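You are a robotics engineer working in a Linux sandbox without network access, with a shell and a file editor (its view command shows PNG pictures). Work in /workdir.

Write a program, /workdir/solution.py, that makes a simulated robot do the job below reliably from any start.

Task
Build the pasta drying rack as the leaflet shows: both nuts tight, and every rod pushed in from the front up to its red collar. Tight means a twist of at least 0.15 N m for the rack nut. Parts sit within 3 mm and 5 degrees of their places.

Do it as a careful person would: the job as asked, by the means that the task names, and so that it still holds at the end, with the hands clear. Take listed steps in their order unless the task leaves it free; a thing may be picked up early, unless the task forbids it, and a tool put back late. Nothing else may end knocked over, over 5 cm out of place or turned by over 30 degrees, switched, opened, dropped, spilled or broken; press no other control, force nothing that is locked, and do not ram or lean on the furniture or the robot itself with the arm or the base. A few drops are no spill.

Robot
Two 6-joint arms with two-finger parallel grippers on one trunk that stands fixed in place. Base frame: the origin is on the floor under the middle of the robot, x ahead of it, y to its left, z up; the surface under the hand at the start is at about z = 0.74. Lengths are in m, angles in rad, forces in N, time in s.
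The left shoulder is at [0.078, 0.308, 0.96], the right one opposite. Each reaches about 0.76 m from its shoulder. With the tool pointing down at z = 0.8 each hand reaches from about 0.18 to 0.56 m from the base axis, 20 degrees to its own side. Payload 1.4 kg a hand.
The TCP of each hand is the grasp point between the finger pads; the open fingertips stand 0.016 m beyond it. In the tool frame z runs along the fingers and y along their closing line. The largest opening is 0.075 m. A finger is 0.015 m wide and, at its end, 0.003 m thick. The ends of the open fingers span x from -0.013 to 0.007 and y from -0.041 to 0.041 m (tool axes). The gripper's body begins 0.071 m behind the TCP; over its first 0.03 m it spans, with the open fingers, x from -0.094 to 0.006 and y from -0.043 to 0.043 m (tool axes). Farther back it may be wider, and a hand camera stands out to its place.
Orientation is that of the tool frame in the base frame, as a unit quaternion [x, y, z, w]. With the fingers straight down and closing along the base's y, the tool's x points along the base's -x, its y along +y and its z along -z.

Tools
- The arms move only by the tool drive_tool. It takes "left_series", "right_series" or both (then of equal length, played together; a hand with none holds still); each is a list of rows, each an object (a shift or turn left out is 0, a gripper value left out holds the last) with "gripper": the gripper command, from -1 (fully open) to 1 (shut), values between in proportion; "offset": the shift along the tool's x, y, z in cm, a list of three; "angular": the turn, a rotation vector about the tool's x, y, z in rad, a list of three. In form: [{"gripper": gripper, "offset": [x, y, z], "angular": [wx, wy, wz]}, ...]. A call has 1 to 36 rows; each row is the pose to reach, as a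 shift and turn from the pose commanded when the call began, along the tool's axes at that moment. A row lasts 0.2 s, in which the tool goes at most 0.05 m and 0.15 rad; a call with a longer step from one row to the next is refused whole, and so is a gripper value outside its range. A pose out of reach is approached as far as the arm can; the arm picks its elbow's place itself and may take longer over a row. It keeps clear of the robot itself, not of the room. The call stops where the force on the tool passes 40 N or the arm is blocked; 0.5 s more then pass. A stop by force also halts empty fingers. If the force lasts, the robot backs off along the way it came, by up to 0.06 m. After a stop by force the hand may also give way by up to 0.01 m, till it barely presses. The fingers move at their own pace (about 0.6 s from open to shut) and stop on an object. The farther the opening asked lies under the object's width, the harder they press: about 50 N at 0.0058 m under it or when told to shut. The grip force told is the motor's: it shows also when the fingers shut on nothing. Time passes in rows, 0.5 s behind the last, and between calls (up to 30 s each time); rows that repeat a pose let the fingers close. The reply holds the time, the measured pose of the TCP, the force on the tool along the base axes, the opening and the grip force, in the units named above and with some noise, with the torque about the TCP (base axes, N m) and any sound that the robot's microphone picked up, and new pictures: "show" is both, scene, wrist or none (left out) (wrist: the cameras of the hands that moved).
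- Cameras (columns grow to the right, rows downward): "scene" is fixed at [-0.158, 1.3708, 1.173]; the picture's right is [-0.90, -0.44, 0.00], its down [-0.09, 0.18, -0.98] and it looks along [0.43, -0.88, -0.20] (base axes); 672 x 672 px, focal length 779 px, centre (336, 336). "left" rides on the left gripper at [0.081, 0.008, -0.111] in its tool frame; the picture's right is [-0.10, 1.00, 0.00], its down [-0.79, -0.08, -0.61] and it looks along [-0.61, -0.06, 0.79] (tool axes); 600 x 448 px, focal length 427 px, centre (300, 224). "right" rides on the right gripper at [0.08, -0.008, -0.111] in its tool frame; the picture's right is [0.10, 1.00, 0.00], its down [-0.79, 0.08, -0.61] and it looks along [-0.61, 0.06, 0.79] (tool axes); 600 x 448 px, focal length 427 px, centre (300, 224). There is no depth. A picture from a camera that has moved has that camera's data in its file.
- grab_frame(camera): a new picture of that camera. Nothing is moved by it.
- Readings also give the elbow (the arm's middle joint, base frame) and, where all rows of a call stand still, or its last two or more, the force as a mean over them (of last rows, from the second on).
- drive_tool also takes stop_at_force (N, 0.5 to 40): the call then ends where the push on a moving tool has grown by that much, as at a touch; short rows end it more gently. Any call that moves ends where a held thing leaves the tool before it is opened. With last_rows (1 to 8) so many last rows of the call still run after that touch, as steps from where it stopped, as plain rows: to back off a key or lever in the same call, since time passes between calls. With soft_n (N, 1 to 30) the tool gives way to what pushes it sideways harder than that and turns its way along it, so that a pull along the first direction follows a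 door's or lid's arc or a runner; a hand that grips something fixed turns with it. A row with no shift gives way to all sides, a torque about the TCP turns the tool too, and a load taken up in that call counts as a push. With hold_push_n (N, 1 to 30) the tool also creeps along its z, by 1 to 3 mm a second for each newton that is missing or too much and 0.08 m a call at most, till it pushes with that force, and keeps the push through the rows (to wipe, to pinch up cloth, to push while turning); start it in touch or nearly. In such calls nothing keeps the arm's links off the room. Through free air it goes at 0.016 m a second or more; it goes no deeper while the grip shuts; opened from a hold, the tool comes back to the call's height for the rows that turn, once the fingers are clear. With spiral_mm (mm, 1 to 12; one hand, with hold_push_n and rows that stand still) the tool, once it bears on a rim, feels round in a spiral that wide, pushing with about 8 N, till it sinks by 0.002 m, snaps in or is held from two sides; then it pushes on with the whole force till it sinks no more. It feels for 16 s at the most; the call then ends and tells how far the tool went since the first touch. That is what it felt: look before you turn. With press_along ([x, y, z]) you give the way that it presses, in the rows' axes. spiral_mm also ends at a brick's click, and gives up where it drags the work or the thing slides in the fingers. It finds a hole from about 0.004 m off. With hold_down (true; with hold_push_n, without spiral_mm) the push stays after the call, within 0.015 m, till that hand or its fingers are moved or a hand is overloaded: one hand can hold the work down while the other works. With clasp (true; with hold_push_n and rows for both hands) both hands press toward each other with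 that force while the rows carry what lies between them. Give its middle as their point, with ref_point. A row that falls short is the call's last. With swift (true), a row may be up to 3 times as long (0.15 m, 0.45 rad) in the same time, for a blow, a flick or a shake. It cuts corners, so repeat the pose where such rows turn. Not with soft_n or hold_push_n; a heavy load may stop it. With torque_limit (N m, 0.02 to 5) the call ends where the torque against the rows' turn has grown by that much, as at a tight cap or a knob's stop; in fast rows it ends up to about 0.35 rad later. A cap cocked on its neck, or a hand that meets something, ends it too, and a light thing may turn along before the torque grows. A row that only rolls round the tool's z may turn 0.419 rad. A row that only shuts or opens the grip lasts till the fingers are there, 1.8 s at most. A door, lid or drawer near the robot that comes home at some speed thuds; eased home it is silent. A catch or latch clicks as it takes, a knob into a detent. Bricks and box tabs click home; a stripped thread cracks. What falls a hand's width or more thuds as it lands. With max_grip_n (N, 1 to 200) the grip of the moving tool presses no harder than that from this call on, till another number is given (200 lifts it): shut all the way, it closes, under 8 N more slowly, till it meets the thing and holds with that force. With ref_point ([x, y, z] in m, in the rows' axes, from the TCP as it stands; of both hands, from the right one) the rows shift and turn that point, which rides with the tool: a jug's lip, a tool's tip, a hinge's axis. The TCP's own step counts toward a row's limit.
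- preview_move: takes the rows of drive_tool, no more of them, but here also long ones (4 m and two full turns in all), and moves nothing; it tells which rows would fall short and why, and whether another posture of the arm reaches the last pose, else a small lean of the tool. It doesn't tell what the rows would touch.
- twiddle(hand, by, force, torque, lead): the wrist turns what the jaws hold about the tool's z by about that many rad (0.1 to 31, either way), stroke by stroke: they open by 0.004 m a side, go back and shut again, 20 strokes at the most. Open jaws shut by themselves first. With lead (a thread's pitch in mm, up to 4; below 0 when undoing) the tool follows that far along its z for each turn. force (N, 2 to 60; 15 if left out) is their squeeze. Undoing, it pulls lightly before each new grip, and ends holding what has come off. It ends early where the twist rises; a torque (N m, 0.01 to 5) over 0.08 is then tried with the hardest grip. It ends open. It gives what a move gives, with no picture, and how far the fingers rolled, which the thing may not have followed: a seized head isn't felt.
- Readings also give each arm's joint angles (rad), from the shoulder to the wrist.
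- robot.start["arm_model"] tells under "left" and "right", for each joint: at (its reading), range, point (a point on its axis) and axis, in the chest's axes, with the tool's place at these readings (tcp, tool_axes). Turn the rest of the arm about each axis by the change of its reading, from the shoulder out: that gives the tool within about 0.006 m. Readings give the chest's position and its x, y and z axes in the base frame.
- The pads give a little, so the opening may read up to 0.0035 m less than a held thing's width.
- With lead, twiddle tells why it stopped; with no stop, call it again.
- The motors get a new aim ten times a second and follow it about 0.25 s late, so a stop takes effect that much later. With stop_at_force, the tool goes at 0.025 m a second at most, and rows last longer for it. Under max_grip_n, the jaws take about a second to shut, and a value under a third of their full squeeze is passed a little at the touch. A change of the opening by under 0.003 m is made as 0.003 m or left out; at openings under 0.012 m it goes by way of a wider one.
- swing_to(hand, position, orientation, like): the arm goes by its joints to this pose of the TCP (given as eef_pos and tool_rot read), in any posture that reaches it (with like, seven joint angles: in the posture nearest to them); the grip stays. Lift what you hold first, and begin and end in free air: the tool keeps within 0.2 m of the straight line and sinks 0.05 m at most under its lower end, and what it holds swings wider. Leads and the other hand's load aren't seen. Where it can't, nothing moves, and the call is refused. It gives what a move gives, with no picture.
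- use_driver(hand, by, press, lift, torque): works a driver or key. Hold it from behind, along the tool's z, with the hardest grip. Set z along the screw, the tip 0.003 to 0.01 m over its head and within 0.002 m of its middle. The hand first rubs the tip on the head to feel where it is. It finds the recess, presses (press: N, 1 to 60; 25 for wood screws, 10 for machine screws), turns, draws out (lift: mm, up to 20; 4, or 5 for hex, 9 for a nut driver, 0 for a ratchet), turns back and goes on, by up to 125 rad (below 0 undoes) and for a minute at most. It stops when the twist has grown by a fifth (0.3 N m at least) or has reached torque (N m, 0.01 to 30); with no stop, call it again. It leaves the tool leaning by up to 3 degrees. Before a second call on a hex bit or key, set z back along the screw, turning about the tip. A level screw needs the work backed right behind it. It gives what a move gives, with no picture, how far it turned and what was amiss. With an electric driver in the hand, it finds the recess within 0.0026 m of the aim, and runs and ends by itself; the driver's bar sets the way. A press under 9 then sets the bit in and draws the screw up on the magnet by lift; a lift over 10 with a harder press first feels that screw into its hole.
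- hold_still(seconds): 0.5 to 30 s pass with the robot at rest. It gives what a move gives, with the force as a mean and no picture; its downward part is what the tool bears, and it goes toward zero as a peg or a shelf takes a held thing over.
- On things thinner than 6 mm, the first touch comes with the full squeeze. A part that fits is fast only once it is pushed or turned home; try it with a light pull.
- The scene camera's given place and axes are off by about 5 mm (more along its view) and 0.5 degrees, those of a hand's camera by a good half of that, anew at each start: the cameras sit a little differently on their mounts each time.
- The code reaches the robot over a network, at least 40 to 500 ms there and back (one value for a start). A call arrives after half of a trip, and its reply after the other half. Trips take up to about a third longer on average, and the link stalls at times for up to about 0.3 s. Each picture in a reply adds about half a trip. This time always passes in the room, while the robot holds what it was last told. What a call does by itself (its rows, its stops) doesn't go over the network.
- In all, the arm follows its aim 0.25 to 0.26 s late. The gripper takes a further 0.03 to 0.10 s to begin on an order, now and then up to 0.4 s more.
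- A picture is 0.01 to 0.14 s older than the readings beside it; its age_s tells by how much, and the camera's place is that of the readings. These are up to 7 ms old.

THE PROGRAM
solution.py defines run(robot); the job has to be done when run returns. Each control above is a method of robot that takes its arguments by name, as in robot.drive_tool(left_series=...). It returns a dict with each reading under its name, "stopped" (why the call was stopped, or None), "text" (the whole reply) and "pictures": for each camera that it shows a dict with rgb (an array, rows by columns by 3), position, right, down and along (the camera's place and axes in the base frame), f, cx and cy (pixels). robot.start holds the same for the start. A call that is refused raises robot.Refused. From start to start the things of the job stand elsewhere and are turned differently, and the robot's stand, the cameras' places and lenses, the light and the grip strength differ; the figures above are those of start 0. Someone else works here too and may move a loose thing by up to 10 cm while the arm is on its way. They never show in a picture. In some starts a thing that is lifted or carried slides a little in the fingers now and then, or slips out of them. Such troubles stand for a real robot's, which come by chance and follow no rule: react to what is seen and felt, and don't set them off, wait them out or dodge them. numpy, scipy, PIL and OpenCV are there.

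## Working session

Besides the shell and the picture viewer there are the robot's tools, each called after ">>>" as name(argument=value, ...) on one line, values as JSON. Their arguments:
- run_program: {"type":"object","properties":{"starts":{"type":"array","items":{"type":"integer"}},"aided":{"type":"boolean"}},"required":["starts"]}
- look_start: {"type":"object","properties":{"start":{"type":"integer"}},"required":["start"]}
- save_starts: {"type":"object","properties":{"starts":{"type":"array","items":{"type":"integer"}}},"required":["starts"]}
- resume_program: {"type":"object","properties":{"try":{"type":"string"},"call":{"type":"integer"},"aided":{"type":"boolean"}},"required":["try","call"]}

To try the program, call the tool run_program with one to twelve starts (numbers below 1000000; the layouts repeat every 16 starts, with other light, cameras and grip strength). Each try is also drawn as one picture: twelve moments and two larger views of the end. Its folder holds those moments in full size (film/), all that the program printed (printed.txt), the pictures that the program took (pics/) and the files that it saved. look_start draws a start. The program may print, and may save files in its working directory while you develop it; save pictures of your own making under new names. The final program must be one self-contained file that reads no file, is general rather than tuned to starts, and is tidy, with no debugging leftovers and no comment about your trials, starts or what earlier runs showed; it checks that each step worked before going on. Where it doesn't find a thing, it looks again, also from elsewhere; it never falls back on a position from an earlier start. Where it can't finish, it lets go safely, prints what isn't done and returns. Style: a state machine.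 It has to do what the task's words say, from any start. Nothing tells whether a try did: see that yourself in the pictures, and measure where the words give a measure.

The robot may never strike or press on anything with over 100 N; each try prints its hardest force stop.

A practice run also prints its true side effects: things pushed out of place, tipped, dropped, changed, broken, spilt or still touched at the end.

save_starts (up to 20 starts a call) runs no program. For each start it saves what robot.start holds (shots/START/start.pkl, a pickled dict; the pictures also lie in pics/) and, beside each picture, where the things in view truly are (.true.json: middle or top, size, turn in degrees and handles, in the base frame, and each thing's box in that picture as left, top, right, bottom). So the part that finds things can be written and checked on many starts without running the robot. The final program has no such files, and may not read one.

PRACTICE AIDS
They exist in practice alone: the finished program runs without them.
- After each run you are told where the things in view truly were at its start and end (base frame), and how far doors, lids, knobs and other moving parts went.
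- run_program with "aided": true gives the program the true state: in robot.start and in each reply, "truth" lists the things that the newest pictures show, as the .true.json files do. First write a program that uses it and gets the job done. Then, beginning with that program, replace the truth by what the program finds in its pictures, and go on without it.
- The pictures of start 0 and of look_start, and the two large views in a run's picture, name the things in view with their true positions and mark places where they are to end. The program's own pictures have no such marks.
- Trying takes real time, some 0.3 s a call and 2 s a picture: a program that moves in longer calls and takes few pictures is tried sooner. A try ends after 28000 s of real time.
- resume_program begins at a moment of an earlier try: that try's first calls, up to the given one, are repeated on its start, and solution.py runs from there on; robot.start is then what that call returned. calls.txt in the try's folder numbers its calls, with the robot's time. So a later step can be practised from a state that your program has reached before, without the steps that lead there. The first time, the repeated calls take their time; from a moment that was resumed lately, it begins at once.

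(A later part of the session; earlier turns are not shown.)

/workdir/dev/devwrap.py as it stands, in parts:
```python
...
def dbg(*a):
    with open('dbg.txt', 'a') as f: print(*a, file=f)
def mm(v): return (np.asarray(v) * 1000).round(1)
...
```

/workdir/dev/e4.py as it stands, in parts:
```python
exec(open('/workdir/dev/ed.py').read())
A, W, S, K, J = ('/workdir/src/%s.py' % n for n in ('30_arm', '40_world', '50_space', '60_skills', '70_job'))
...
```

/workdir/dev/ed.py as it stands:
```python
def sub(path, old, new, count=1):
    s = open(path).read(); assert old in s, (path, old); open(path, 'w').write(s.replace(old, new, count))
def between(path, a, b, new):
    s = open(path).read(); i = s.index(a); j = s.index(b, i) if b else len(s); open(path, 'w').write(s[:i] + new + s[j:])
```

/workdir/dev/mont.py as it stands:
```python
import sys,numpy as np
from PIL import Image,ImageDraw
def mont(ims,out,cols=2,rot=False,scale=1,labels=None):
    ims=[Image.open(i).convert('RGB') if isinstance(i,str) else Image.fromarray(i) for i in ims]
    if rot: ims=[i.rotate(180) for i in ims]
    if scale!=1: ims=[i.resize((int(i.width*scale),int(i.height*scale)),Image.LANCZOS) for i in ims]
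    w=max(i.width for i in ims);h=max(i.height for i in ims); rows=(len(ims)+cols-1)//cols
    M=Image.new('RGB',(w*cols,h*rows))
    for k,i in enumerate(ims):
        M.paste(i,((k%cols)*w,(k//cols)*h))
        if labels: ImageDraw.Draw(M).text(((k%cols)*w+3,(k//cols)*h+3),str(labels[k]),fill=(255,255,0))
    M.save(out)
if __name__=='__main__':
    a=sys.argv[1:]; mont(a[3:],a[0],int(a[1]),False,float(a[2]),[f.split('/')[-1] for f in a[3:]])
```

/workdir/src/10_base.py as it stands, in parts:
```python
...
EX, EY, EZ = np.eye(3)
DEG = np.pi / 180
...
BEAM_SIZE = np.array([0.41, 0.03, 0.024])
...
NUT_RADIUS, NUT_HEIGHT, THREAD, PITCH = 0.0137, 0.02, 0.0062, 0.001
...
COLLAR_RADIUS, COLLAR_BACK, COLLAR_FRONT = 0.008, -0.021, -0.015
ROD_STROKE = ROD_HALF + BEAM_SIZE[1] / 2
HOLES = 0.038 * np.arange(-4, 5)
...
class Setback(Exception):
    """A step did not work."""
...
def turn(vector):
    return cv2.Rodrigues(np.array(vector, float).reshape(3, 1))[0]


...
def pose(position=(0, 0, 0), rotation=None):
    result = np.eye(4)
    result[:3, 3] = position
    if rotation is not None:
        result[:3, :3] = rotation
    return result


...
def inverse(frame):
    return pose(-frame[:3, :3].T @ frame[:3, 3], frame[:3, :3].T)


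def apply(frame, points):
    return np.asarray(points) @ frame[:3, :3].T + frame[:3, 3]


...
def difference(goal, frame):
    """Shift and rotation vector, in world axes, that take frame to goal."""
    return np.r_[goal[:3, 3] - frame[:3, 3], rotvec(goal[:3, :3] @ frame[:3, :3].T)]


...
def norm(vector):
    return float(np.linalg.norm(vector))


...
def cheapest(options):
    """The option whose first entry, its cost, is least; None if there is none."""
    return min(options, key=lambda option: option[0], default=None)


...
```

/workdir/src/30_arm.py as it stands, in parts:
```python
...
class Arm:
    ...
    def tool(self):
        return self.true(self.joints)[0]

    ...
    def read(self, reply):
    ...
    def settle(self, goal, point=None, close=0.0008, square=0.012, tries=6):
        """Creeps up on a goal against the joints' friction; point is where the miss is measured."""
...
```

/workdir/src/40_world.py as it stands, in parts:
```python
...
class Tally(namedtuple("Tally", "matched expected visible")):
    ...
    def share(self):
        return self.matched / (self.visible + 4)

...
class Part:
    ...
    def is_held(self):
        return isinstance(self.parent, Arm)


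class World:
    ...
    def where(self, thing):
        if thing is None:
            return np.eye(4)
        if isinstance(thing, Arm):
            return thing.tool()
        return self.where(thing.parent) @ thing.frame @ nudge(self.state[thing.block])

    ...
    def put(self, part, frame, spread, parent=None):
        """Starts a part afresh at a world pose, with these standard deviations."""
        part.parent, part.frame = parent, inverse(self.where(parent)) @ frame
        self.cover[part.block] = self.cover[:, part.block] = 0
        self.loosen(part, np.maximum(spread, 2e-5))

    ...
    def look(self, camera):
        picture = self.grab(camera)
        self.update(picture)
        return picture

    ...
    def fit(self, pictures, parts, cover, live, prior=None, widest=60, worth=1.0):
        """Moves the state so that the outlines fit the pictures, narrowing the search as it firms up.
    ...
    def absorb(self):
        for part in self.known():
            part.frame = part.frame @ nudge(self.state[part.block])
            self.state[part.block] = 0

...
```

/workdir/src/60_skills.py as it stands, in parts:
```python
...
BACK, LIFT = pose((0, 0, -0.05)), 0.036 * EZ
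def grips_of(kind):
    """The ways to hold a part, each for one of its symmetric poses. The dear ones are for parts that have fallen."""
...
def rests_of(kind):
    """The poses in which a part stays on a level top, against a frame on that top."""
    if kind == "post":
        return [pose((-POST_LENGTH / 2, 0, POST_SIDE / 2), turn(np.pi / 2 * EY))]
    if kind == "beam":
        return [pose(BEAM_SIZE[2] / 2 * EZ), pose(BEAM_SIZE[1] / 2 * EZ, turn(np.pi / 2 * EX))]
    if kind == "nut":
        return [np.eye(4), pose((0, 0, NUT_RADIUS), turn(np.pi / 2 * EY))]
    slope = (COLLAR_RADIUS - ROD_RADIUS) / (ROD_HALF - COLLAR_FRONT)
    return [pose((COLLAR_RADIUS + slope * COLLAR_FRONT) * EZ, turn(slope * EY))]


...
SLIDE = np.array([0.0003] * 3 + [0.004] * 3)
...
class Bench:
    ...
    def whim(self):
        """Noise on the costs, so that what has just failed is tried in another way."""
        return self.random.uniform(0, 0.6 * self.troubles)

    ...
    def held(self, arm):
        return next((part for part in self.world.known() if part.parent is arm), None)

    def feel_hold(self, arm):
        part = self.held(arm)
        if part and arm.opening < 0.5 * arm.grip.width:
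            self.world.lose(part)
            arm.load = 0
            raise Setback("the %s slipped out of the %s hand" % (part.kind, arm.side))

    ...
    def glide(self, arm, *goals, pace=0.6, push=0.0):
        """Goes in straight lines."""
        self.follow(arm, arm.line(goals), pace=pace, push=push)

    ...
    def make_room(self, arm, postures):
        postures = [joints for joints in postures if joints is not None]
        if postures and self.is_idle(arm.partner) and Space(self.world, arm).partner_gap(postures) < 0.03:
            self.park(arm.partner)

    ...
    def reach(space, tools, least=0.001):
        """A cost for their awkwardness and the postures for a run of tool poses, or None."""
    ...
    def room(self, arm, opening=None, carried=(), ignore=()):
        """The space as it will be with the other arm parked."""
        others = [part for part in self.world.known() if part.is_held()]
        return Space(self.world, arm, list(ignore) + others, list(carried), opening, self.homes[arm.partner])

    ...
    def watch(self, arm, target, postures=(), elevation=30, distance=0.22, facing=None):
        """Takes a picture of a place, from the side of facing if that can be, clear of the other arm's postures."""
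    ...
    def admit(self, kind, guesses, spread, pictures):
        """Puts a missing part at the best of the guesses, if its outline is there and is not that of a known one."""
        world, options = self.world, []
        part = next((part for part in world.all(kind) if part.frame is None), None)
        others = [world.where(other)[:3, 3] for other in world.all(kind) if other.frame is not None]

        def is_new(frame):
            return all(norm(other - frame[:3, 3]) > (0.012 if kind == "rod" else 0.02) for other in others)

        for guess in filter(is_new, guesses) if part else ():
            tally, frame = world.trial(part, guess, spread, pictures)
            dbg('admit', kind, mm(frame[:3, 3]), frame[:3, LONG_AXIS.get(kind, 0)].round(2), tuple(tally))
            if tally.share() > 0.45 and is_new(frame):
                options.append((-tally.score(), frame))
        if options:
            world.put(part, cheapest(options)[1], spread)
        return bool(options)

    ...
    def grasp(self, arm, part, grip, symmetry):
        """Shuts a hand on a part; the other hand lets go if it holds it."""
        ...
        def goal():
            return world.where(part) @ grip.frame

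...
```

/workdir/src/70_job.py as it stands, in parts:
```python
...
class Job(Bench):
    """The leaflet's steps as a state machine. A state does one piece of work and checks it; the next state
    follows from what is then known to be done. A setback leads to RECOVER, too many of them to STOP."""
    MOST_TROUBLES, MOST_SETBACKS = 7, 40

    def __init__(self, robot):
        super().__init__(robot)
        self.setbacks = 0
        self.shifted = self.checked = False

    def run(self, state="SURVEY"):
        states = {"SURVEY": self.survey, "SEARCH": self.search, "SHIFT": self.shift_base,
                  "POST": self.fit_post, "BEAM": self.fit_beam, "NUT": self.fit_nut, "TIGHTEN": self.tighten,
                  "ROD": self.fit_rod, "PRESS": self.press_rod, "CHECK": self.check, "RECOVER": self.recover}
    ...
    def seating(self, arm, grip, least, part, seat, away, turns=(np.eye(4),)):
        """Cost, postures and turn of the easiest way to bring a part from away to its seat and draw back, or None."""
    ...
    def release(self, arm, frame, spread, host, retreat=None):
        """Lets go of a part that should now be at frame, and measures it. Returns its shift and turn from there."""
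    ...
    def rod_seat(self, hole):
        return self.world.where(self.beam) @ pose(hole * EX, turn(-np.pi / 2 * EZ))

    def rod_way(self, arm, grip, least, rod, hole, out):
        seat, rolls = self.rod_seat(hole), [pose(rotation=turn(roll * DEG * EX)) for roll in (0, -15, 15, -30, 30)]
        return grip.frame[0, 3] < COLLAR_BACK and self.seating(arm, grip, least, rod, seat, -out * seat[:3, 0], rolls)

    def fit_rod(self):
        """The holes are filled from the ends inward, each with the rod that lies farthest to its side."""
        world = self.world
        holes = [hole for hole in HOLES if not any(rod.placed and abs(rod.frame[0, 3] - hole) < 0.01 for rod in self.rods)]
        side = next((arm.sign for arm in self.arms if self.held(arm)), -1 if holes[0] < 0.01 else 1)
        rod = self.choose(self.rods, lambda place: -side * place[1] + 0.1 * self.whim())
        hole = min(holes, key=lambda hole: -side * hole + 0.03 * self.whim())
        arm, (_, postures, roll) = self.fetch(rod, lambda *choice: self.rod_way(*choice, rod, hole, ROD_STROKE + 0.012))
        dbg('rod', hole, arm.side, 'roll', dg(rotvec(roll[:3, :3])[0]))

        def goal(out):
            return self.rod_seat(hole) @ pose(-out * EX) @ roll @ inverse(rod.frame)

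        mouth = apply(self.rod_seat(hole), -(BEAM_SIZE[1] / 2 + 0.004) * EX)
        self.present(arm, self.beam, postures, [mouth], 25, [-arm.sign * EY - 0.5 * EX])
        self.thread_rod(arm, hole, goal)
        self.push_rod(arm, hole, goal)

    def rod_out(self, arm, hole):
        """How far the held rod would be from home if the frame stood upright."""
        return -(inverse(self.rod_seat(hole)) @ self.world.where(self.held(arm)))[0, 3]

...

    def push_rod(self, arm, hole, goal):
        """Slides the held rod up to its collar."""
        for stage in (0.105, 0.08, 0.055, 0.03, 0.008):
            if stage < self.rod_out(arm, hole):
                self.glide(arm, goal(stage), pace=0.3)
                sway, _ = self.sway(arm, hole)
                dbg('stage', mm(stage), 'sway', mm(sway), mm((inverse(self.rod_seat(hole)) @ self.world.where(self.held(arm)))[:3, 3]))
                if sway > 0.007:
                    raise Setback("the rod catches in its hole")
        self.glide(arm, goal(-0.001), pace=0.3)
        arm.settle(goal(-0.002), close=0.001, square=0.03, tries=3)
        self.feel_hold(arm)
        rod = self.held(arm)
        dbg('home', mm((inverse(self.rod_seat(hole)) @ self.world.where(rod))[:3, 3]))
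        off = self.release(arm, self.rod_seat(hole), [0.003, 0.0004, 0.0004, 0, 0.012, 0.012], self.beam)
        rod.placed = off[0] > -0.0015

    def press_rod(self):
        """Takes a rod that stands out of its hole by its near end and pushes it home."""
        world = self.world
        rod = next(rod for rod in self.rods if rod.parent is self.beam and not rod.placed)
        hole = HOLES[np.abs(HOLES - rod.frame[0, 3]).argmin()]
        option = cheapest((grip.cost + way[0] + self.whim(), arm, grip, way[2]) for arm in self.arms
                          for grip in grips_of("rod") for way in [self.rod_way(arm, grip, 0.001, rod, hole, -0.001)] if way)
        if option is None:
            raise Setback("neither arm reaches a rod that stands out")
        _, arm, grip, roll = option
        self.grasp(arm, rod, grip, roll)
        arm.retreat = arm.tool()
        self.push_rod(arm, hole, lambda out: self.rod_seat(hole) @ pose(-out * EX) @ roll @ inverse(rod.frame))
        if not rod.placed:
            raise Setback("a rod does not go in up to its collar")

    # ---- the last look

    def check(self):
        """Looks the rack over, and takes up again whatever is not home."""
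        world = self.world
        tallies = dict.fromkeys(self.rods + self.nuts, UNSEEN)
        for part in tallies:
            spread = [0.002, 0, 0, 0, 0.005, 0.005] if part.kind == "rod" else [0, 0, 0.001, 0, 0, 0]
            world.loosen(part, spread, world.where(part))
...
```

```bash
cd /workdir; awk '/===== ROD call 1055/{f=1} f' runs/030_start103/dbg.txt | grep "pic \|watch\|recov" | cut -c1-170 | sed -n 1,12p; sed -n 75,331p src/40_world.py
```

```text
  pic 198 c1057 left jump [ 0.1 -1.1  0. ] [-0.28 -0.02 -0.18] 0.2s base:0/1/1
  pic 199 c1059 left jump [-0.5 -1.6 -0.2] [-0.04  0.15  0.14] 0.5s 
  pic 200 c1063 left jump [-0.7 -0.  -0.2] [0.08 0.11 0.03] 0.2s rod:31/33/33
  pic 201 c1067 left jump [ 0.8  0.2 -1.2] [-0.22 -0.04 -0.19] 1.9s base:48/63/63 beam:17/20/36 rest:64/67/68 post:68/78/78,0/2/2 rod:23/25/34
  pic 202 c1068 scene jump [-0.  0. -0.] [-0. -0. -0.] 0.4s base:55/60/60 beam:31/38/66 rest:69/72/72 post:84/85/85,35/35/35 nut:23/28/28 rod:39/39/51
watch right off -4.41 rise 10 0.11
  pic 203 c1070 right jump [ 0.3 -0.2  0. ] [-0.02 -0.09 -0.12] 0.6s beam:34/40/57 post:14/14/14 nut:23/30/30 rod:32/44/59
  pic 204 c1071 right jump [ 0.  0. -0.] [ 0.01 -0.01  0.  ] 0.6s beam:35/42/57 post:14/14/14 nut:25/30/30 rod:39/49/62
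  pic 205 c1075 right jump [ 0.  0. -0.] [ 0.01 -0.01  0.  ] 0.3s beam:35/40/53 post:12/12/12 nut:24/30/30 rod:32/51/64
recovered rod [-15.7   3.1  -0.1] [0.01 0.03 0.  ] (30, 40, 53) from (32, 51, 64)
  pic 206 c1086 right jump [0. 0. 0.] [ 0.01 -0.02  0.  ] 0.6s beam:32/39/53 post:13/13/13 nut:26/31/31 rod:27/39/53
  pic 207 c1088 right jump [0.  0.  0.1] [ 0.01 -0.02  0.  ] 0.6s beam:33/40/53 post:13/13/13 nut:24/31/31 rod:21/44/58
        if thing is not None:
            result[:, self.blocks[thing.side]] = thing.sensitivity(thing.joints, thing.play)
        return result

    def doubt(self, thing, other, point):
        """Standard deviations (world axes) of the place and turn of thing, at a point, against other."""
        slopes = adjoint(pose(-np.asarray(point))) @ (self.sensitivity(thing) - self.sensitivity(other))
        return np.sqrt(np.diag(slopes @ self.cover @ slopes.T))

    def put(self, part, frame, spread, parent=None):
        """Starts a part afresh at a world pose, with these standard deviations."""
        part.parent, part.frame = parent, inverse(self.where(parent)) @ frame
        self.cover[part.block] = self.cover[:, part.block] = 0
        self.loosen(part, np.maximum(spread, 2e-5))

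    def loosen(self, part, spread, about=None):
        """Adds to a part's doubt, along and about the axes of a frame. Left out, these are the axes of
        the tool that holds the part, or else the world's."""
        frame = self.where(part)
        if about is None:
            about = part.parent.tool() if part.is_held() else pose(frame[:3, 3])
        axes = adjoint(inverse(frame) @ about) * spread
        self.cover[part.block, part.block] += axes @ axes.T

    def relabel(self, part, symmetry):
        """Describes the part by another of its symmetric poses."""
        axes = np.kron(np.eye(2), symmetry[:3, :3].T)
        part.frame = part.frame @ symmetry
        self.cover[part.block] = axes @ self.cover[part.block]
        self.cover[:, part.block] = self.cover[:, part.block] @ axes.T

    def lose(self, part):
        """Gives up a part's place, and the places of the parts on it. One of the rack still counts as an obstacle."""
        for child in self.known():
            if child.parent is part:
                self.lose(child)
        part.last_pose, part.haunts = self.where(part), isinstance(part.parent, Part)
        part.parent, part.frame, part.placed = None, None, False

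    def age(self):
        """Slop is forgotten as the joints move."""
        for side, arm in self.arms.items():
            index = np.arange(len(self.state))[self.blocks[side]][Arm.SLOP]
            keep = np.exp(-arm.travel / 0.15)
            self.state[index] *= keep
            self.cover[index] *= keep[:, None]
            self.cover[:, index] *= keep
            self.cover[index, index] += (1 - keep ** 2) * Arm.ERROR_SPREAD[Arm.SLOP] ** 2
            arm.travel[:] = 0

    def locate(self, picture):
        """Sets the picture's camera pose from the state and returns its sensitivity."""
        arm, block = self.arms.get(picture.camera), self.blocks[picture.camera]
        result = np.zeros((6, len(self.state)))
        if arm:
            picture.frame = arm.true(*picture.posture)[0] @ arm.camera_seat()
            result[:, block] = arm.sensitivity(*picture.posture)
        else:
            picture.frame = picture.told @ nudge(self.state[block])
        result[:, block.stop - 6:block.stop] = adjoint(picture.frame)
        return result

    def grab(self, camera):
        picture = Picture(camera, self.robot.grab_frame(camera=camera)["pictures"][camera], self.casts[camera])
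        arm = self.arms.get(camera)
        if arm:
            joints = arm.solve(picture.told @ inverse(arm.seat), arm.joints, arm.nominal, margin=-0.1)
            arm.note(arm.joints if joints is None else joints)
            picture.posture = arm.joints, arm.play
        self.age()
        self.locate(picture)
        self.mask(picture)
        return picture

    def probe(self, camera, spreads):
        """Where a new picture puts parts that may have given way for now. The filter stays as it is."""
        picture = self.grab(camera)
        state, cover, frames = self.state.copy(), self.cover.copy(), [part.frame for part in self.parts]
        for part, spread in spreads.items():
            self.loosen(part, *spread)
        self.update(picture)
        result = [self.where(part) for part in spreads]
        self.state[:], self.cover = state, cover
        for part, frame in zip(self.parts, frames):
            part.frame = frame
        return result

    def mask(self, picture):
        hulls = [solid.corners(np.eye(4)) for solid in ROBOT_STAND]
        for side, arm in self.arms.items():
            pieces = arm.hulls()
            hulls += [apply(frame, hull.points) for frame, hull in (pieces[:7] if side == picture.camera else pieces)]
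        picture.mask_out(hulls)

    def look(self, camera):
        picture = self.grab(camera)
        self.update(picture)
        return picture

    def edge_points(self, picture, part, frames):
        """For each of the part's shapes: pixels, depths, normals and twist slopes of its visible outline."""
        eye, to_camera = picture.frame[:3, 3], inverse(picture.frame)
        for shape in part.shapes:
            frame = frames[part] @ shape.frame
            pieces = shape.outline(apply(inverse(frame), eye)) if shape.kind else []
            if not pieces:
                continue
            points, along, out = (np.vstack(column) for column in zip(*pieces))
            points, along, out = apply(frame, points), along @ frame[:3, :3].T, out @ frame[:3, :3].T
            seen = apply(to_camera, points)
            keep = picture.is_free(picture.project(seen), seen[:, 2])
            for other, other_frame in frames.items():
                for solid in other.solids if keep.any() and self.may_hide(other_frame, other, eye, points) else ():
                    if solid is not shape and (shape.outer or other is not part):
                        local = inverse(other_frame @ solid.frame)
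                        keep &= ~solid.hides(apply(local, eye), apply(local, points))
            if keep.any():
                points, seen = points[keep], seen[keep]
                plane = cross(points - eye, along[keep])
                plane *= np.sign((plane * out[keep]).sum(1))[:, None]
                size = np.linalg.norm((plane @ picture.frame[:3, :2]), axis=1, keepdims=True) + 1e-12
                slope = plane / size * picture.focal / seen[:, 2:]
                yield (picture.project(seen), seen[:, 2], plane @ picture.frame[:3, :2] / size, shape,
                       np.hstack([slope, cross(points, slope)]))

    @staticmethod
    def may_hide(frame, part, eye, points):
        rays = unit(points - eye)
        way = frame[:3, 3] - eye
        return (way @ way - (rays @ way) ** 2).min() < (part.cloud ** 2).sum(1).max() * 1.1

    def fit(self, pictures, parts, cover, live, prior=None, widest=60, worth=1.0):
        """Moves the state so that the outlines fit the pictures, narrowing the search as it firms up.

        The cameras of live pictures move with the state. Returns the new covariance."""
        prior, weight = self.state.copy() if prior is None else prior, np.linalg.inv(cover)
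        narrowing, system, finished = 1.0, weight, False
        while not finished:
            cameras = [self.locate(picture) if live else 0 for picture in pictures]
            frames = {part: self.where(part) for part in self.known()}
            found = []
            for part, (picture, camera) in itertools.product(parts, zip(pictures, cameras)):
                edges = list(self.edge_points(picture, part, frames))
                if not edges:
                    continue
                relative = self.sensitivity(part) - camera
                slopes = np.vstack([edge[4] for edge in edges])
                blur = np.sqrt(((slopes @ (relative @ cover @ relative.T)) * slopes).sum(1))
                reach = np.maximum(3, narrowing * np.clip(3 * blur, 4, widest))
                pieces = np.split(reach, np.cumsum([len(edge[0]) for edge in edges])[:-1])
                offsets, scores, blind = (np.concatenate(column) for column in zip(*(
                    picture.find_edges(*edge[:4], piece) for edge, piece in zip(edges, pieces))))
                found.append((part, reach, relative, slopes, offsets, scores, blind))
            finished = all(entry[1].max() <= 3 for entry in found)
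            step = np.zeros(len(prior))
            for share in np.geomspace(0.6, 0.22, 5):
                system, pull = weight.copy(), weight @ (prior - self.state)
                for part in parts:
                    part.seen = UNSEEN
                for part, reach, relative, slopes, offsets, scores, blind in found:
                    width, rows = np.maximum(0.8, share * reach), np.arange(len(slopes))
                    misses = offsets - (slopes @ (relative @ step))[:, None]
                    trust = scores / (1 + (misses / width[:, None]) ** 2) ** 2
                    best, hits = trust.argmax(1), ((scores > 0.2) & (np.abs(misses) < 1.5)).any(1)
                    part.seen += hits.sum(), (hits | ~blind).sum(), len(rows)
                    weighted = slopes.T * trust[rows, best] / np.maximum(1, width) ** 2 / (1 + len(rows) / 60)
                    system += relative.T @ (weighted @ slopes) @ relative
                    pull += relative.T @ (weighted @ offsets[rows, best])
                step = np.linalg.solve(system, pull)
            self.state += step
            narrowing *= 0.6
        cover = np.linalg.inv(weight + worth * (system - weight))
        return (cover + cover.T) / 2

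    def update(self, picture):
        """Takes in a new picture. If it fits badly, a much less certain arm is tried as well."""
        parts, prior, results = self.known(), self.state.copy(), []
        for slack in (0, 0.012):
            self.state[:], cover = prior, self.cover.copy()
            if picture.camera in self.arms:
                index = np.arange(len(prior))[self.blocks[picture.camera]][Arm.SLOP]
                cover[index, index] += slack ** 2
            cover = self.fit([picture], parts, cover, True)
            tallies = [part.seen for part in parts]
            total = sum(tallies, UNSEEN)
            results.append((total.matched * (0.9 if slack else 1), self.state.copy(), cover, tallies))
            if total.matched >= 0.75 * total.expected or picture.camera not in self.arms:
                break
        _, self.state[:], self.cover, tallies = max(results, key=lambda result: result[0])
        for part, tally in zip(parts, tallies):
            part.seen = tally
        self.absorb()
        self.locate(picture)

    def fit_seat(self, arm, pictures):
        """Corrects the seat of a hand's camera by where the open fingers show in its pictures."""
        fingers, picture = self.all("fingers")[0], self.grab(arm.side)
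        picture.image = np.max([picture.image] + [other.image for other in pictures], 0)
        picture.mask_out([])
        self.put(fingers, arm.tool(), [0.0004] * 3 + [0.003] * 3, arm)
        self.cover = self.fit([picture], [fingers], self.cover, True, widest=25)
        dbg('seat', arm.side, mm(arm.errors[22:]), fingers.seen)
        self.state[fingers.block] = 0
        fingers.parent = fingers.frame = None
        self.first_belief = self.state.copy(), self.cover.copy()

    def calibrate(self, pictures, widest):
        """Fits the arms, the cameras and the parts on the table to all pictures at once, from the first belief on."""
        prior, self.cover = self.first_belief[0], self.first_belief[1].copy()
        for part in self.known():
            self.put(part, self.where(part), [0.03, 0.03, 0.0002, 0.001, 0.001, 0.1])
        self.cover = self.fit(pictures, self.known(), self.cover, True, prior, widest, 0.1)
        self.absorb()
        for picture in pictures:
            self.locate(picture)

    def recover(self, picture, part):
        """Seeks a part that fits badly farther off, and moves it there if it then fits clearly better."""
        frame, cover = self.where(part), self.cover.copy()
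        best = part.seen.score(2) + 6, part.frame, cover, part.seen

        def guesses():
            if not part.is_held():
                yield from ((frame, size * np.array([1, 1, 0, 0, 0, 10])) for size in (0.003, 0.008))
                return
            tool, spread = part.parent.tool(), np.array([0.004, 0.0005, 0.004, 0.01, 0.06, 0.01])
            for angle in (0, -14, 14, -28, 28, -45, 45):
                yield turned(frame, angle * DEG * tool[:3, 1], tool[:3, 3]), spread
            middle = tool @ best[1]
            for shift in (-0.008, 0.008, -0.016, 0.016, -0.026, 0.026):
                yield shifted(middle, shift * middle[:3, LONG_AXIS[part.kind]]), spread / 2

        for guess, spread in guesses():
            self.cover = cover.copy()
            self.put(part, guess, spread, part.parent)
            self.cover = self.fit([picture], [part], self.cover, False)
            self.absorb()
            change = difference(self.where(part), frame)
            score = part.seen.score(2) - 200 * norm(change[:3]) - 10 * norm(change[3:])
            if part.seen.share() > 0.5 and score > best[0]:
                dbg('recovered', part.kind, mm(change[:3]), dg(change[3:]), tuple(part.seen), 'from', tuple(best[3]))
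                self.loosen(part, spread / 4)
                best = score, part.frame, self.cover, part.seen
        _, part.frame, self.cover, part.seen = best

    def absorb(self):
        for part in self.known():
            part.frame = part.frame @ nudge(self.state[part.block])
            self.state[part.block] = 0

    def trial(self, part, frame, spread, pictures):
        """The tally of a missing part that is fitted alone from a guessed pose, and the pose that it comes to."""
        self.put(part, frame, spread)
        self.fit(pictures, [part], self.cover, False)
        self.absorb()
        frame, part.frame = part.frame, None
        return part.seen, frame
```

```bash
cd /workdir; python3 dev/mont.py /tmp/m.png 2 1.3 runs/030_start103/fit/201.jpg runs/030_start103/fit/205.jpg runs/030_start103/fit/206.jpg runs/030_start103/fit/211.jpg
```

```text
(no output)
```

View /tmp/m.png

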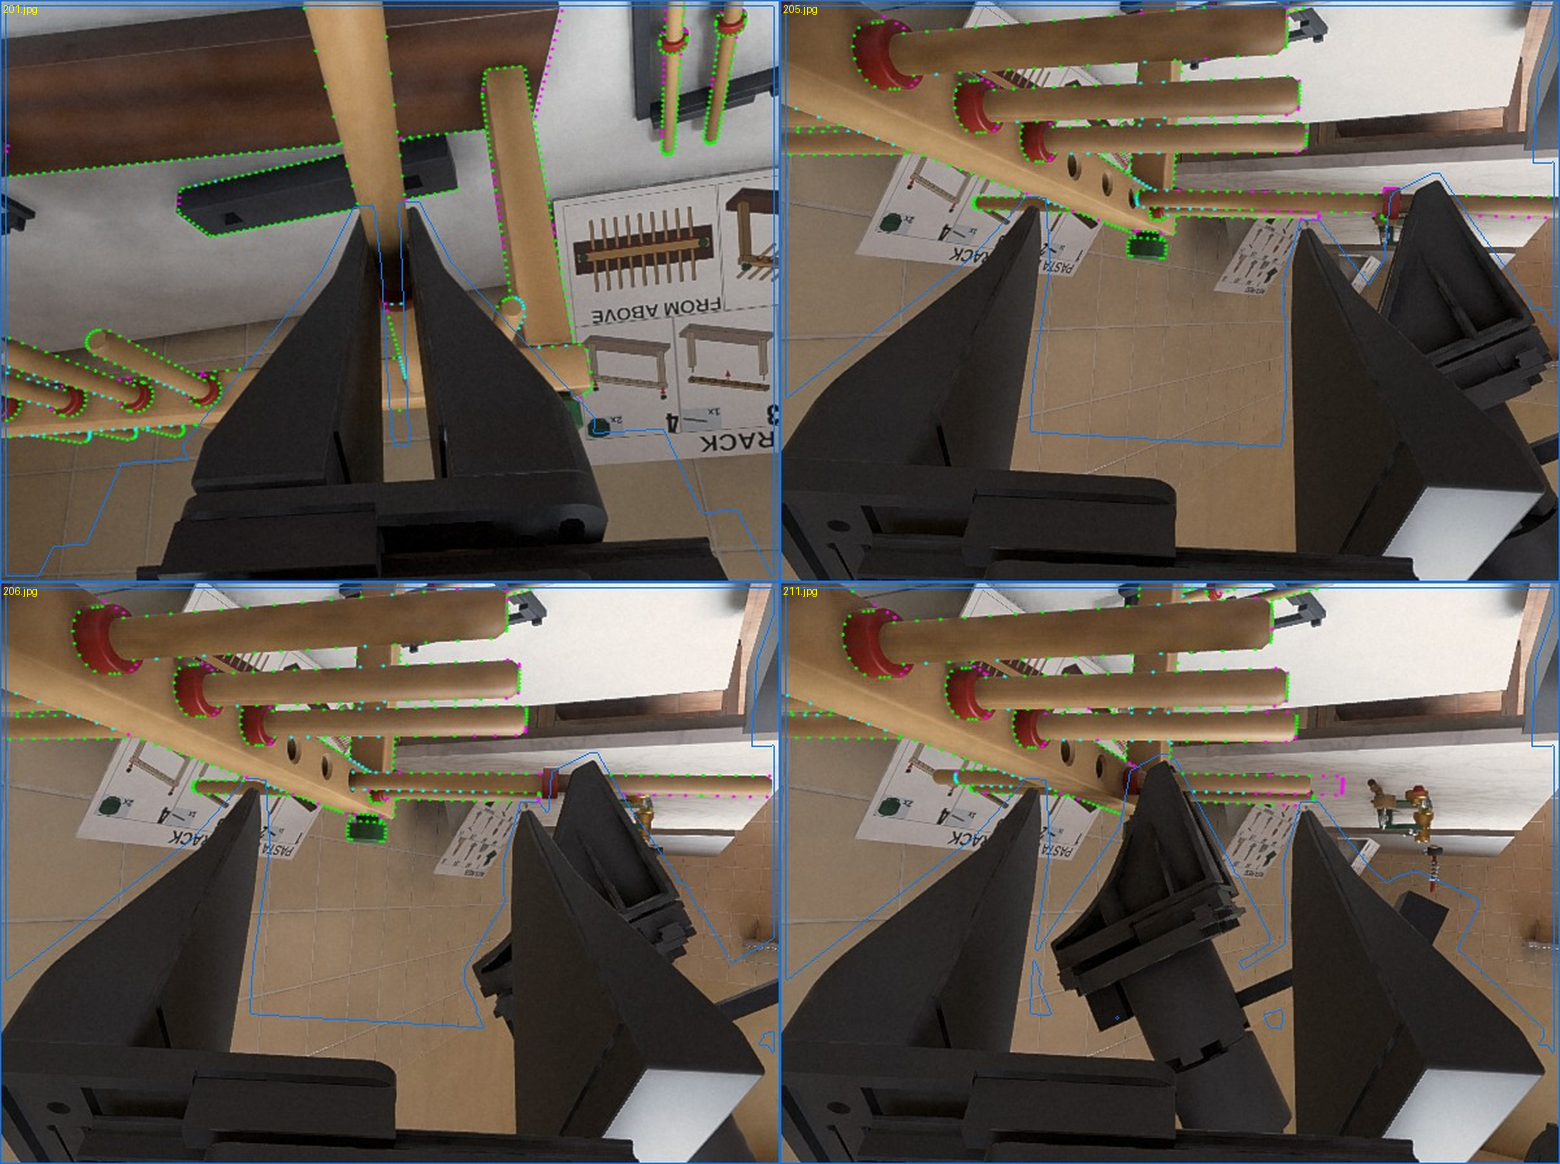

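```bash
cd /workdir; awk '/===== BEAM call 180/{f=1} /===== NUT/{f=0} f' runs/030_start103/dbg.txt | grep -v "pic " | cut -c1-140 | awk '/feed left/{n++; if (n%2) next} 1' | sed -n 14,90p
```

```text
      held beam est-true [-0.2  1.4  2.5] true [0.32, 0.06, 1.131] -144.0 67 inhand [-59.6   0.9  28.8] [   4.4  -178.52   18.52]
confirm beam (34, 58, 70)
grasp beam left width 23.8 miss [-1.7 -0.9  0.8]
      held beam est-true [-0.7  1.5  1.8] true [0.319, 0.061, 1.126] -147.0 68 inhand [40.1  0.1 -9.9] [-0.02 -0.39  0.02]
      held beam est-true [-1.  -1.1 -0.2] true [0.375, -0.052, 1.025] 80.0 180 inhand [ 40.1   0.2 -10.3] [-0.03 -0.13 -0.  ]
      held beam est-true [-0.8 -1.4  0.5] true [0.375, -0.052, 1.025] 80.0 180 inhand [40.   0.5 -9.9] [-0.1  -0.63  0.17]
doubts [2.8 2.6]
watch right off 0.0 rise 22 0
      held beam est-true [ 0.1 -1.4  1.7] true [0.375, -0.052, 1.025] 80.0 180 inhand [ 40.2   0.7 -10.1] [-0.29 -0.6   0.09]
doubts [1.8 2.3]
watch right off 23.51 rise 10 0
      held beam est-true [ 0.2 -1.6  1.7] true [0.375, -0.052, 1.025] 80.0 180 inhand [ 40.1   0.6 -10.1] [-0.35 -0.63  0.07]
      held beam est-true [-0.4 -1.4  1.7] true [0.375, -0.052, 1.025] 80.0 180 inhand [ 40.1   0.5 -10.7] [-0.29 -0.35  0.09]
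recovered beam [ 1.   6.6 -0.1] [ 0.1  -0.03  1.18] (34, 40, 44) from (35, 46, 49)
doubts [3.3 6.5]
watch right off -28.99 rise 10 0
      held beam est-true [-0.1  5.3  0.3] true [0.375, -0.052, 1.026] 80.0 179 inhand [ 46.5   0.8 -13.7] [-0.29  1.28  0.32]
      held beam est-true [0.3 5.6 1.1] true [0.376, -0.059, 1.011] 78.0 179 inhand [ 46.    0.8 -13.6] [-0.27  1.09  0.38]
line up beam 0.7
   feed left 35.5 force 0.0 [-0.3  0.9  2.5]
   feed left 33.9 force 5.0 [-0.7  0.5  6.6]
lowered beam [0. 0. 0.] left 32.0 0.9
      held beam est-true [-0.4  4.6  1.5] true [0.377, -0.057, 1.012] 78.0 179 inhand [ 46.1   1.4 -13.1] [-0.19  0.95  0.46]
line up beam 0.7
   feed left 36.4 force 0.0 [-0.1  0.   1.5]
   feed left 35.5 force 2.5 [-0.4  1.5  5. ]
   feed left 33.8 force 7.5 [ 1.2 -1.3  8.1]
lowered beam [0. 0. 0.] left 32.9 0.4
      held beam est-true [0.2 5.  2. ] true [0.378, -0.058, 1.01] 78.0 179 inhand [ 46.    0.8 -13.6] [-0.11  1.02  0.56]
line up beam 0.4
   feed left 35.8 force 0.0 [0.2 0.2 2.4]
   feed left 33.9 force 5.0 [-0.2  1.   6.8]
lowered beam [1.8 0.  0. ] left 32.3 1.9
      held beam est-true [-0.1  5.1  1.6] true [0.375, -0.058, 1.011] 78.0 179 inhand [ 46.1   1.  -13.4] [-0.15  0.98  0.36]
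line up beam 0.6
   feed left 35.8 force 0.0 [ 0.6 -0.2  2.7]
   feed left 35.2 force 2.5 [-1.4  4.3  3.7]
   feed left 33.7 force 7.5 [-2.1  0.9  8.8]
lowered beam [-1.8 -0.  -0. ] left 32.9 2.1
      held beam est-true [-0.2  4.7  1.8] true [0.376, -0.056, 1.011] 78.0 179 inhand [ 45.8   0.8 -13.6] [-0.1   1.07  0.49]
line up beam 0.9
   feed left 34.6 force 0.0 [-1.6  4.5  1.3]
   feed left 13.6 force 2.5 [ 0.7 -1.   5.5]
   feed left 12.5 force 5.0 [-1.   0.6 10.1]
lowered beam [0.  1.8 0. ] left 10.7 2.0
      held beam est-true [-0.2  5.1  1.6] true [0.377, -0.06, 1.012] 78.0 180 inhand [ 45.9   1.4 -13.3] [0.16 1.02 0.77]
line up beam 0.6
   feed left 36.3 force 0.0 [ 1.2 -2.4 -2. ]
   feed left 35.0 force 2.5 [ 0.4 -2.5  3. ]
   feed left 33.5 force 7.5 [-1.3  1.1  9.1]
lowered beam [-0.  -1.8 -0. ] left 32.7 1.3
!!!!! SETBACK BEAM the beam does not go into its place call 321
===== RECOVER call 321 t 485.3
      held beam est-true [-0.9  3.5  0.3] true [0.375, -0.052, 1.022] 80.0 179 inhand [ 44.7   0.8 -11.8] [0.04 0.5  0.44]
      held beam est-true [-0.9  2.8  0.7] true [0.375, -0.052, 1.022] 80.0 179 inhand [ 44.5   1.  -11.4] [-0.23  0.    0.55]
===== BEAM call 327 t 493.8
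      held beam est-true [0.7 3.9 0.6] true [0.375, -0.056, 1.024] 79.0 179 inhand [ 44.8   1.  -11.6] [-0.29  0.13  0.49]
recovered beam [-0.7 -4.8  0. ] [-0.02  0.01  0.05] (22, 26, 31) from (19, 25, 29)
      held beam est-true [-0.3 -1.8  0.7] true [0.375, -0.056, 1.024] 79.0 179 inhand [39.   1.  -9.9] [-0.27 -0.39  0.49]
doubts [3.  2.8]
watch right off 12.5 rise 22 0
      held beam est-true [-0.5 -1.8  2.2] true [0.376, -0.056, 1.024] 79.0 179 inhand [ 39.9   1.  -10.4] [-0.31 -0.41  0.47]
doubts [1.7 2.3]
watch right off 23.64 rise 10 0
      held beam est-true [-0.4 -1.2  2.3] true [0.376, -0.056, 1.024] 79.0 179 inhand [ 40.5   1.  -10.4] [-0.29 -0.15  0.56]
doubts [1.2 2. ]
watch right off -28.86 rise 10 0
      held beam est-true [-0.4 -1.   1.6] true [0.376, -0.056, 1.025] 79.0 179 inhand [ 40.5   0.9 -10.5] [-0.31 -0.11  0.55]
      held beam est-true [-2.2  0.   1.2] true [0.376, -0.056, 1.025] 79.0 179 inhand [ 40.6   0.5 -12.5] [-0.33  0.88  0.36]
      held beam est-true [0.2 0.7 0.6] true [0.378, -0.053, 1.012] 79.0 179 inhand [ 41.2   0.4 -11.3] [-0.34  0.48  0.29]
line up beam 3.0
      held beam est-true [-0.2  0.   1.6] true [0.376, -0.053, 1.011] 79.0 179 inhand [ 41.2   0.4 -11.3] [-0.31  0.43  0.32]
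line up beam 0.8
   feed left 29.8 force 0.0 [-0.4  1.7  0.8]
   feed left 24.6 force 0.0 [ 0.4 -0.8  1.4]
   feed left 20.7 force 0.0 [ 0.4 -1.4  1.1]
   feed left 13.2 force 0.0 [ 0.5 -2.3 -1.1]
```

```bash
cd /workdir; cat > /tmp/e.py <<'EOF'
exec(open('/workdir/dev/ed.py').read())
W, S, J = 'src/40_world.py', 'src/60_skills.py', 'src/70_job.py'
sub(W, '''        """Seeks a part that fits badly farther off, and moves it there if it then fits clearly better."""
        frame, cover = self.where(part), self.cover.copy()
        best = part.seen.score(2) + 6, part.frame, cover, part.seen
''', '''        """Seeks a part that fits badly farther off, and moves it there if it then fits clearly better.
        For a held part the other cameras have a say."""
        pictures, tally = [picture], part.seen
        for camera in self.casts if part.is_held() else ():
            if camera != picture.camera:
                pictures.append(self.look(camera))
                tally += part.seen
        frame, cover = self.where(part), self.cover.copy()
        best = tally.score(1) + 6, part.frame, cover, tally
''')
sub(W, '''            self.cover = self.fit([picture], [part], self.cover, False)
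            self.absorb()
            change = difference(self.where(part), frame)
            score = part.seen.score(2) - 200 * norm(change[:3]) - 10 * norm(change[3:])
            if part.seen.share() > 0.5 and score > best[0]:
''', '''            self.cover = self.fit(pictures, [part], self.cover, False, worth=1 / len(pictures))
            self.absorb()
            change = difference(self.where(part), frame)
            score = part.seen.score(1) - 200 * norm(change[:3]) - 10 * norm(change[3:])
            if part.seen.share() > 0.5 and part.seen.matched > 1.08 * tally.matched + 2 and score > best[0]:
''')
sub(S, '''                options.append((-tally.score(), frame))''', '''                options.append((-tally.score() * tally.share(), frame))''')
sub(S, '''        return [np.eye(4), pose((0, 0, NUT_RADIUS), turn(np.pi / 2 * EY))]''',
 '''        return [np.eye(4), pose(NUT_RADIUS * EZ, turn(np.pi / 2 * EY)), pose(NUT_HEIGHT * EZ, turn(np.pi * EY))]''')
between(J, '''    def push_rod(self, arm, hole, goal):''', '''    # ---- the last look''', '''    def push_rod(self, arm, hole, goal):
        """Slides the held rod in till its collar is at the beam and leans the frame a little."""
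        rod = self.held(arm)
        for stage in (0.105, 0.08, 0.055, 0.03, 0.015, 0.005, -0.0015, -0.0035, -0.0055, -0.0075):
            if stage < self.rod_out(arm, hole):
                self.glide(arm, goal(stage), pace=0.3)
                if stage < 0:
                    arm.settle(goal(stage), close=0.001, square=0.03, tries=2)
                sway, out = self.sway(arm, hole)
                dbg('stage', mm(stage), 'sway', mm(sway), 'out', mm(out), mm((inverse(self.rod_seat(hole)) @ self.world.where(rod))[:3, 3]))
                if sway > 0.007 and stage > 0.02:
                    raise Setback("the rod catches in its hole")
                if stage < 0.02 and (sway > 0.0045 or (sway > 0.0006 and out < 0.001)):
                    break
        if sway > 0.003:
            arm.settle(goal(self.rod_out(arm, hole) + sway - 0.002), close=0.001, square=0.03, tries=3)
        self.feel_hold(arm)
        out = max(0, out)
        off = self.release(arm, self.rod_seat(hole) @ pose(-out * EX), [0.003 + out / 2, 0.0004, 0.0004, 0, 0.012, 0.012],
                           self.beam)
        rod.placed = off[0] - out > -0.0015

    def press_rod(self):
        """Takes a rod that stands out of its hole behind the collar and pushes it home."""
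        world, options = self.world, []
        rod = next(rod for rod in self.rods if rod.parent is self.beam and not rod.placed)
        hole = HOLES[np.abs(HOLES - rod.frame[0, 3]).argmin()]
        seat = self.rod_seat(hole)
        frame = seat @ pose((inverse(seat) @ world.where(rod))[0, 3] * EX)
        world.put(rod, frame, SLIDE, self.beam)
        for arm, grip, roll in itertools.product(self.arms, grips_of("rod"), self.ROLLS):
            first, last = frame @ roll @ grip.frame, seat @ roll @ grip.frame
            found = grip.frame[0, 3] < COLLAR_BACK and self.reach(
                self.room(arm, grip.opening, ignore=[rod]), [first @ BACK, first, last, last @ BACK], -0.001)
            if found:
                options.append((grip.cost + found[0] + abs(roll[2, 1]) + self.whim(), arm, grip, roll, found[1]))
        if not options:
            raise Setback("neither arm reaches a rod that stands out")
        _, arm, grip, roll, postures = cheapest(options)
        self.make_room(arm, postures)
        self.watch(arm.partner, apply(seat, -BEAM_SIZE[1] / 2 * EX), postures, 25, facing=-arm.sign * EY - 0.5 * EX)
        self.grasp(arm, rod, grip, roll)
        arm.retreat = arm.tool()
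        self.push_rod(arm, hole, lambda out: self.rod_seat(hole) @ pose(-out * EX) @ roll @ inverse(rod.frame))
        if not rod.placed:
            raise Setback("a rod does not go in up to its collar")

''')
sub(J, '''    def rod_way(self, arm, grip, least, rod, hole, out):
        seat, rolls = self.rod_seat(hole), [pose(rotation=turn(roll * DEG * EX)) for roll in (0, -15, 15, -30, 30)]
        return grip.frame[0, 3] < COLLAR_BACK and self.seating(arm, grip, least, rod, seat, -out * seat[:3, 0], rolls)
''', '''    def rod_way(self, arm, grip, least, rod, hole):
        seat = self.rod_seat(hole)
        away = -(ROD_STROKE + 0.012) * seat[:3, 0]
        return grip.frame[0, 3] < COLLAR_BACK and self.seating(arm, grip, least, rod, seat, away, self.ROLLS)
''')
sub(J, "self.rod_way(*choice, rod, hole, ROD_STROKE + 0.012))", "self.rod_way(*choice, rod, hole))")
sub(J, '''    MOST_TROUBLES, MOST_SETBACKS = 7, 40
''', '''    MOST_TROUBLES, MOST_SETBACKS = 7, 40
    ROLLS = [pose(rotation=turn(roll * DEG * EX)) for roll in (0, -15, 15, -30, 30)]
''')
EOF
python3 /tmp/e.py; grep -n "score(" src/*.py; dev/build.sh dev dev/hooks.py dev/xl.py
```

```text
src/40_world.py:9:    def score(self, fine=0.5):
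src/40_world.py:300:        best = tally.score(1) + 6, part.frame, cover, tally
src/40_world.py:319:            score = part.seen.score(1) - 200 * norm(change[:3]) - 10 * norm(change[3:])
src/60_skills.py:271:                options.append((-tally.score() * tally.share(), frame))
2604 solution.py
```

>>> resume_program(try="030_start103", call=1105, aided=true)

```text
start 103: the program ran to its end; ended at 3727 s after 652 calls; force stops 0; side effects: rack rod0 on the floor; rack rod1 on the floor; rack rod2 on the floor; rack cradle1 on the floor; rack rod5 on the floor; rack rod6 on the floor; picture: runs/031_start103/film.png
truly, at the start (base frame, m): rack base middle [0.377, -0.053, 0.754], turned -101.0 degrees; rack post middle [0.52, 0.04, 0.87], turned -90.0 degrees; rack post middle [0.52, -0.14, 0.87], turned -90.0 degrees; rack beam middle [0.607, -0.143, 0.752], turned -83.0 degrees; drying rod middle [0.427, 0.342, 0.759], turned -82.0 degrees; drying rod middle [0.432, 0.308, 0.759], turned -82.0 degrees; drying rod middle [0.437, 0.275, 0.759], turned -82.0 degrees; drying rod middle [0.442, 0.242, 0.759], turned -82.0 degrees; drying rod middle [0.395, -0.351, 0.759], turned -91.0 degrees; drying rod middle [0.395, -0.384, 0.759], turned -91.0 degrees; drying rod middle [0.394, -0.417, 0.759], turned -91.0 degrees; drying rod middle [0.393, -0.45, 0.759], turned -91.0 degrees; drying rod middle [0.393, -0.484, 0.759], turned -91.0 degrees; rack nut middle [0.23, 0.258, 0.75], turned -68.0 degrees; rod cradle middle [0.435, 0.292, 0.75], turned -82.0 degrees; rod cradle middle [0.394, -0.417, 0.75], turned -91.0 degrees
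truly, at the end (base frame, m): rack base middle [0.303, -0.06, 0.754], turned -81.0 degrees; rack post middle [0.399, -0.66, 0.917], turned 90.0 degrees; rack beam middle [0.194, -0.624, 0.892], turned 144.0 degrees; drying rod middle [0.164, -0.649, 0.794], turned -64.0 degrees; drying rod middle [0.195, -0.654, 0.844], turned -51.0 degrees; rack nut middle [0.037, -0.536, 0.838], turned 111.0 degrees; rod cradle middle [0.435, 0.295, 0.75], turned -81.0 degrees
CHECK: a part is not home
CHECK: a part is not home
PRESS: the beam is not to be made out
PRESS: a rod does not go in up to its collar
ROD: the rod cannot be lined up
ROD: the rod cannot be lined up
CHECK: a part is not home
PRESS: the beam is not to be made out
ROD: the base is not where it was
ROD: the rod is not where it was
RECOVER: the rod slipped out of the left hand
SEARCH: a rod is not to be found
Not done: 1 x rod
```

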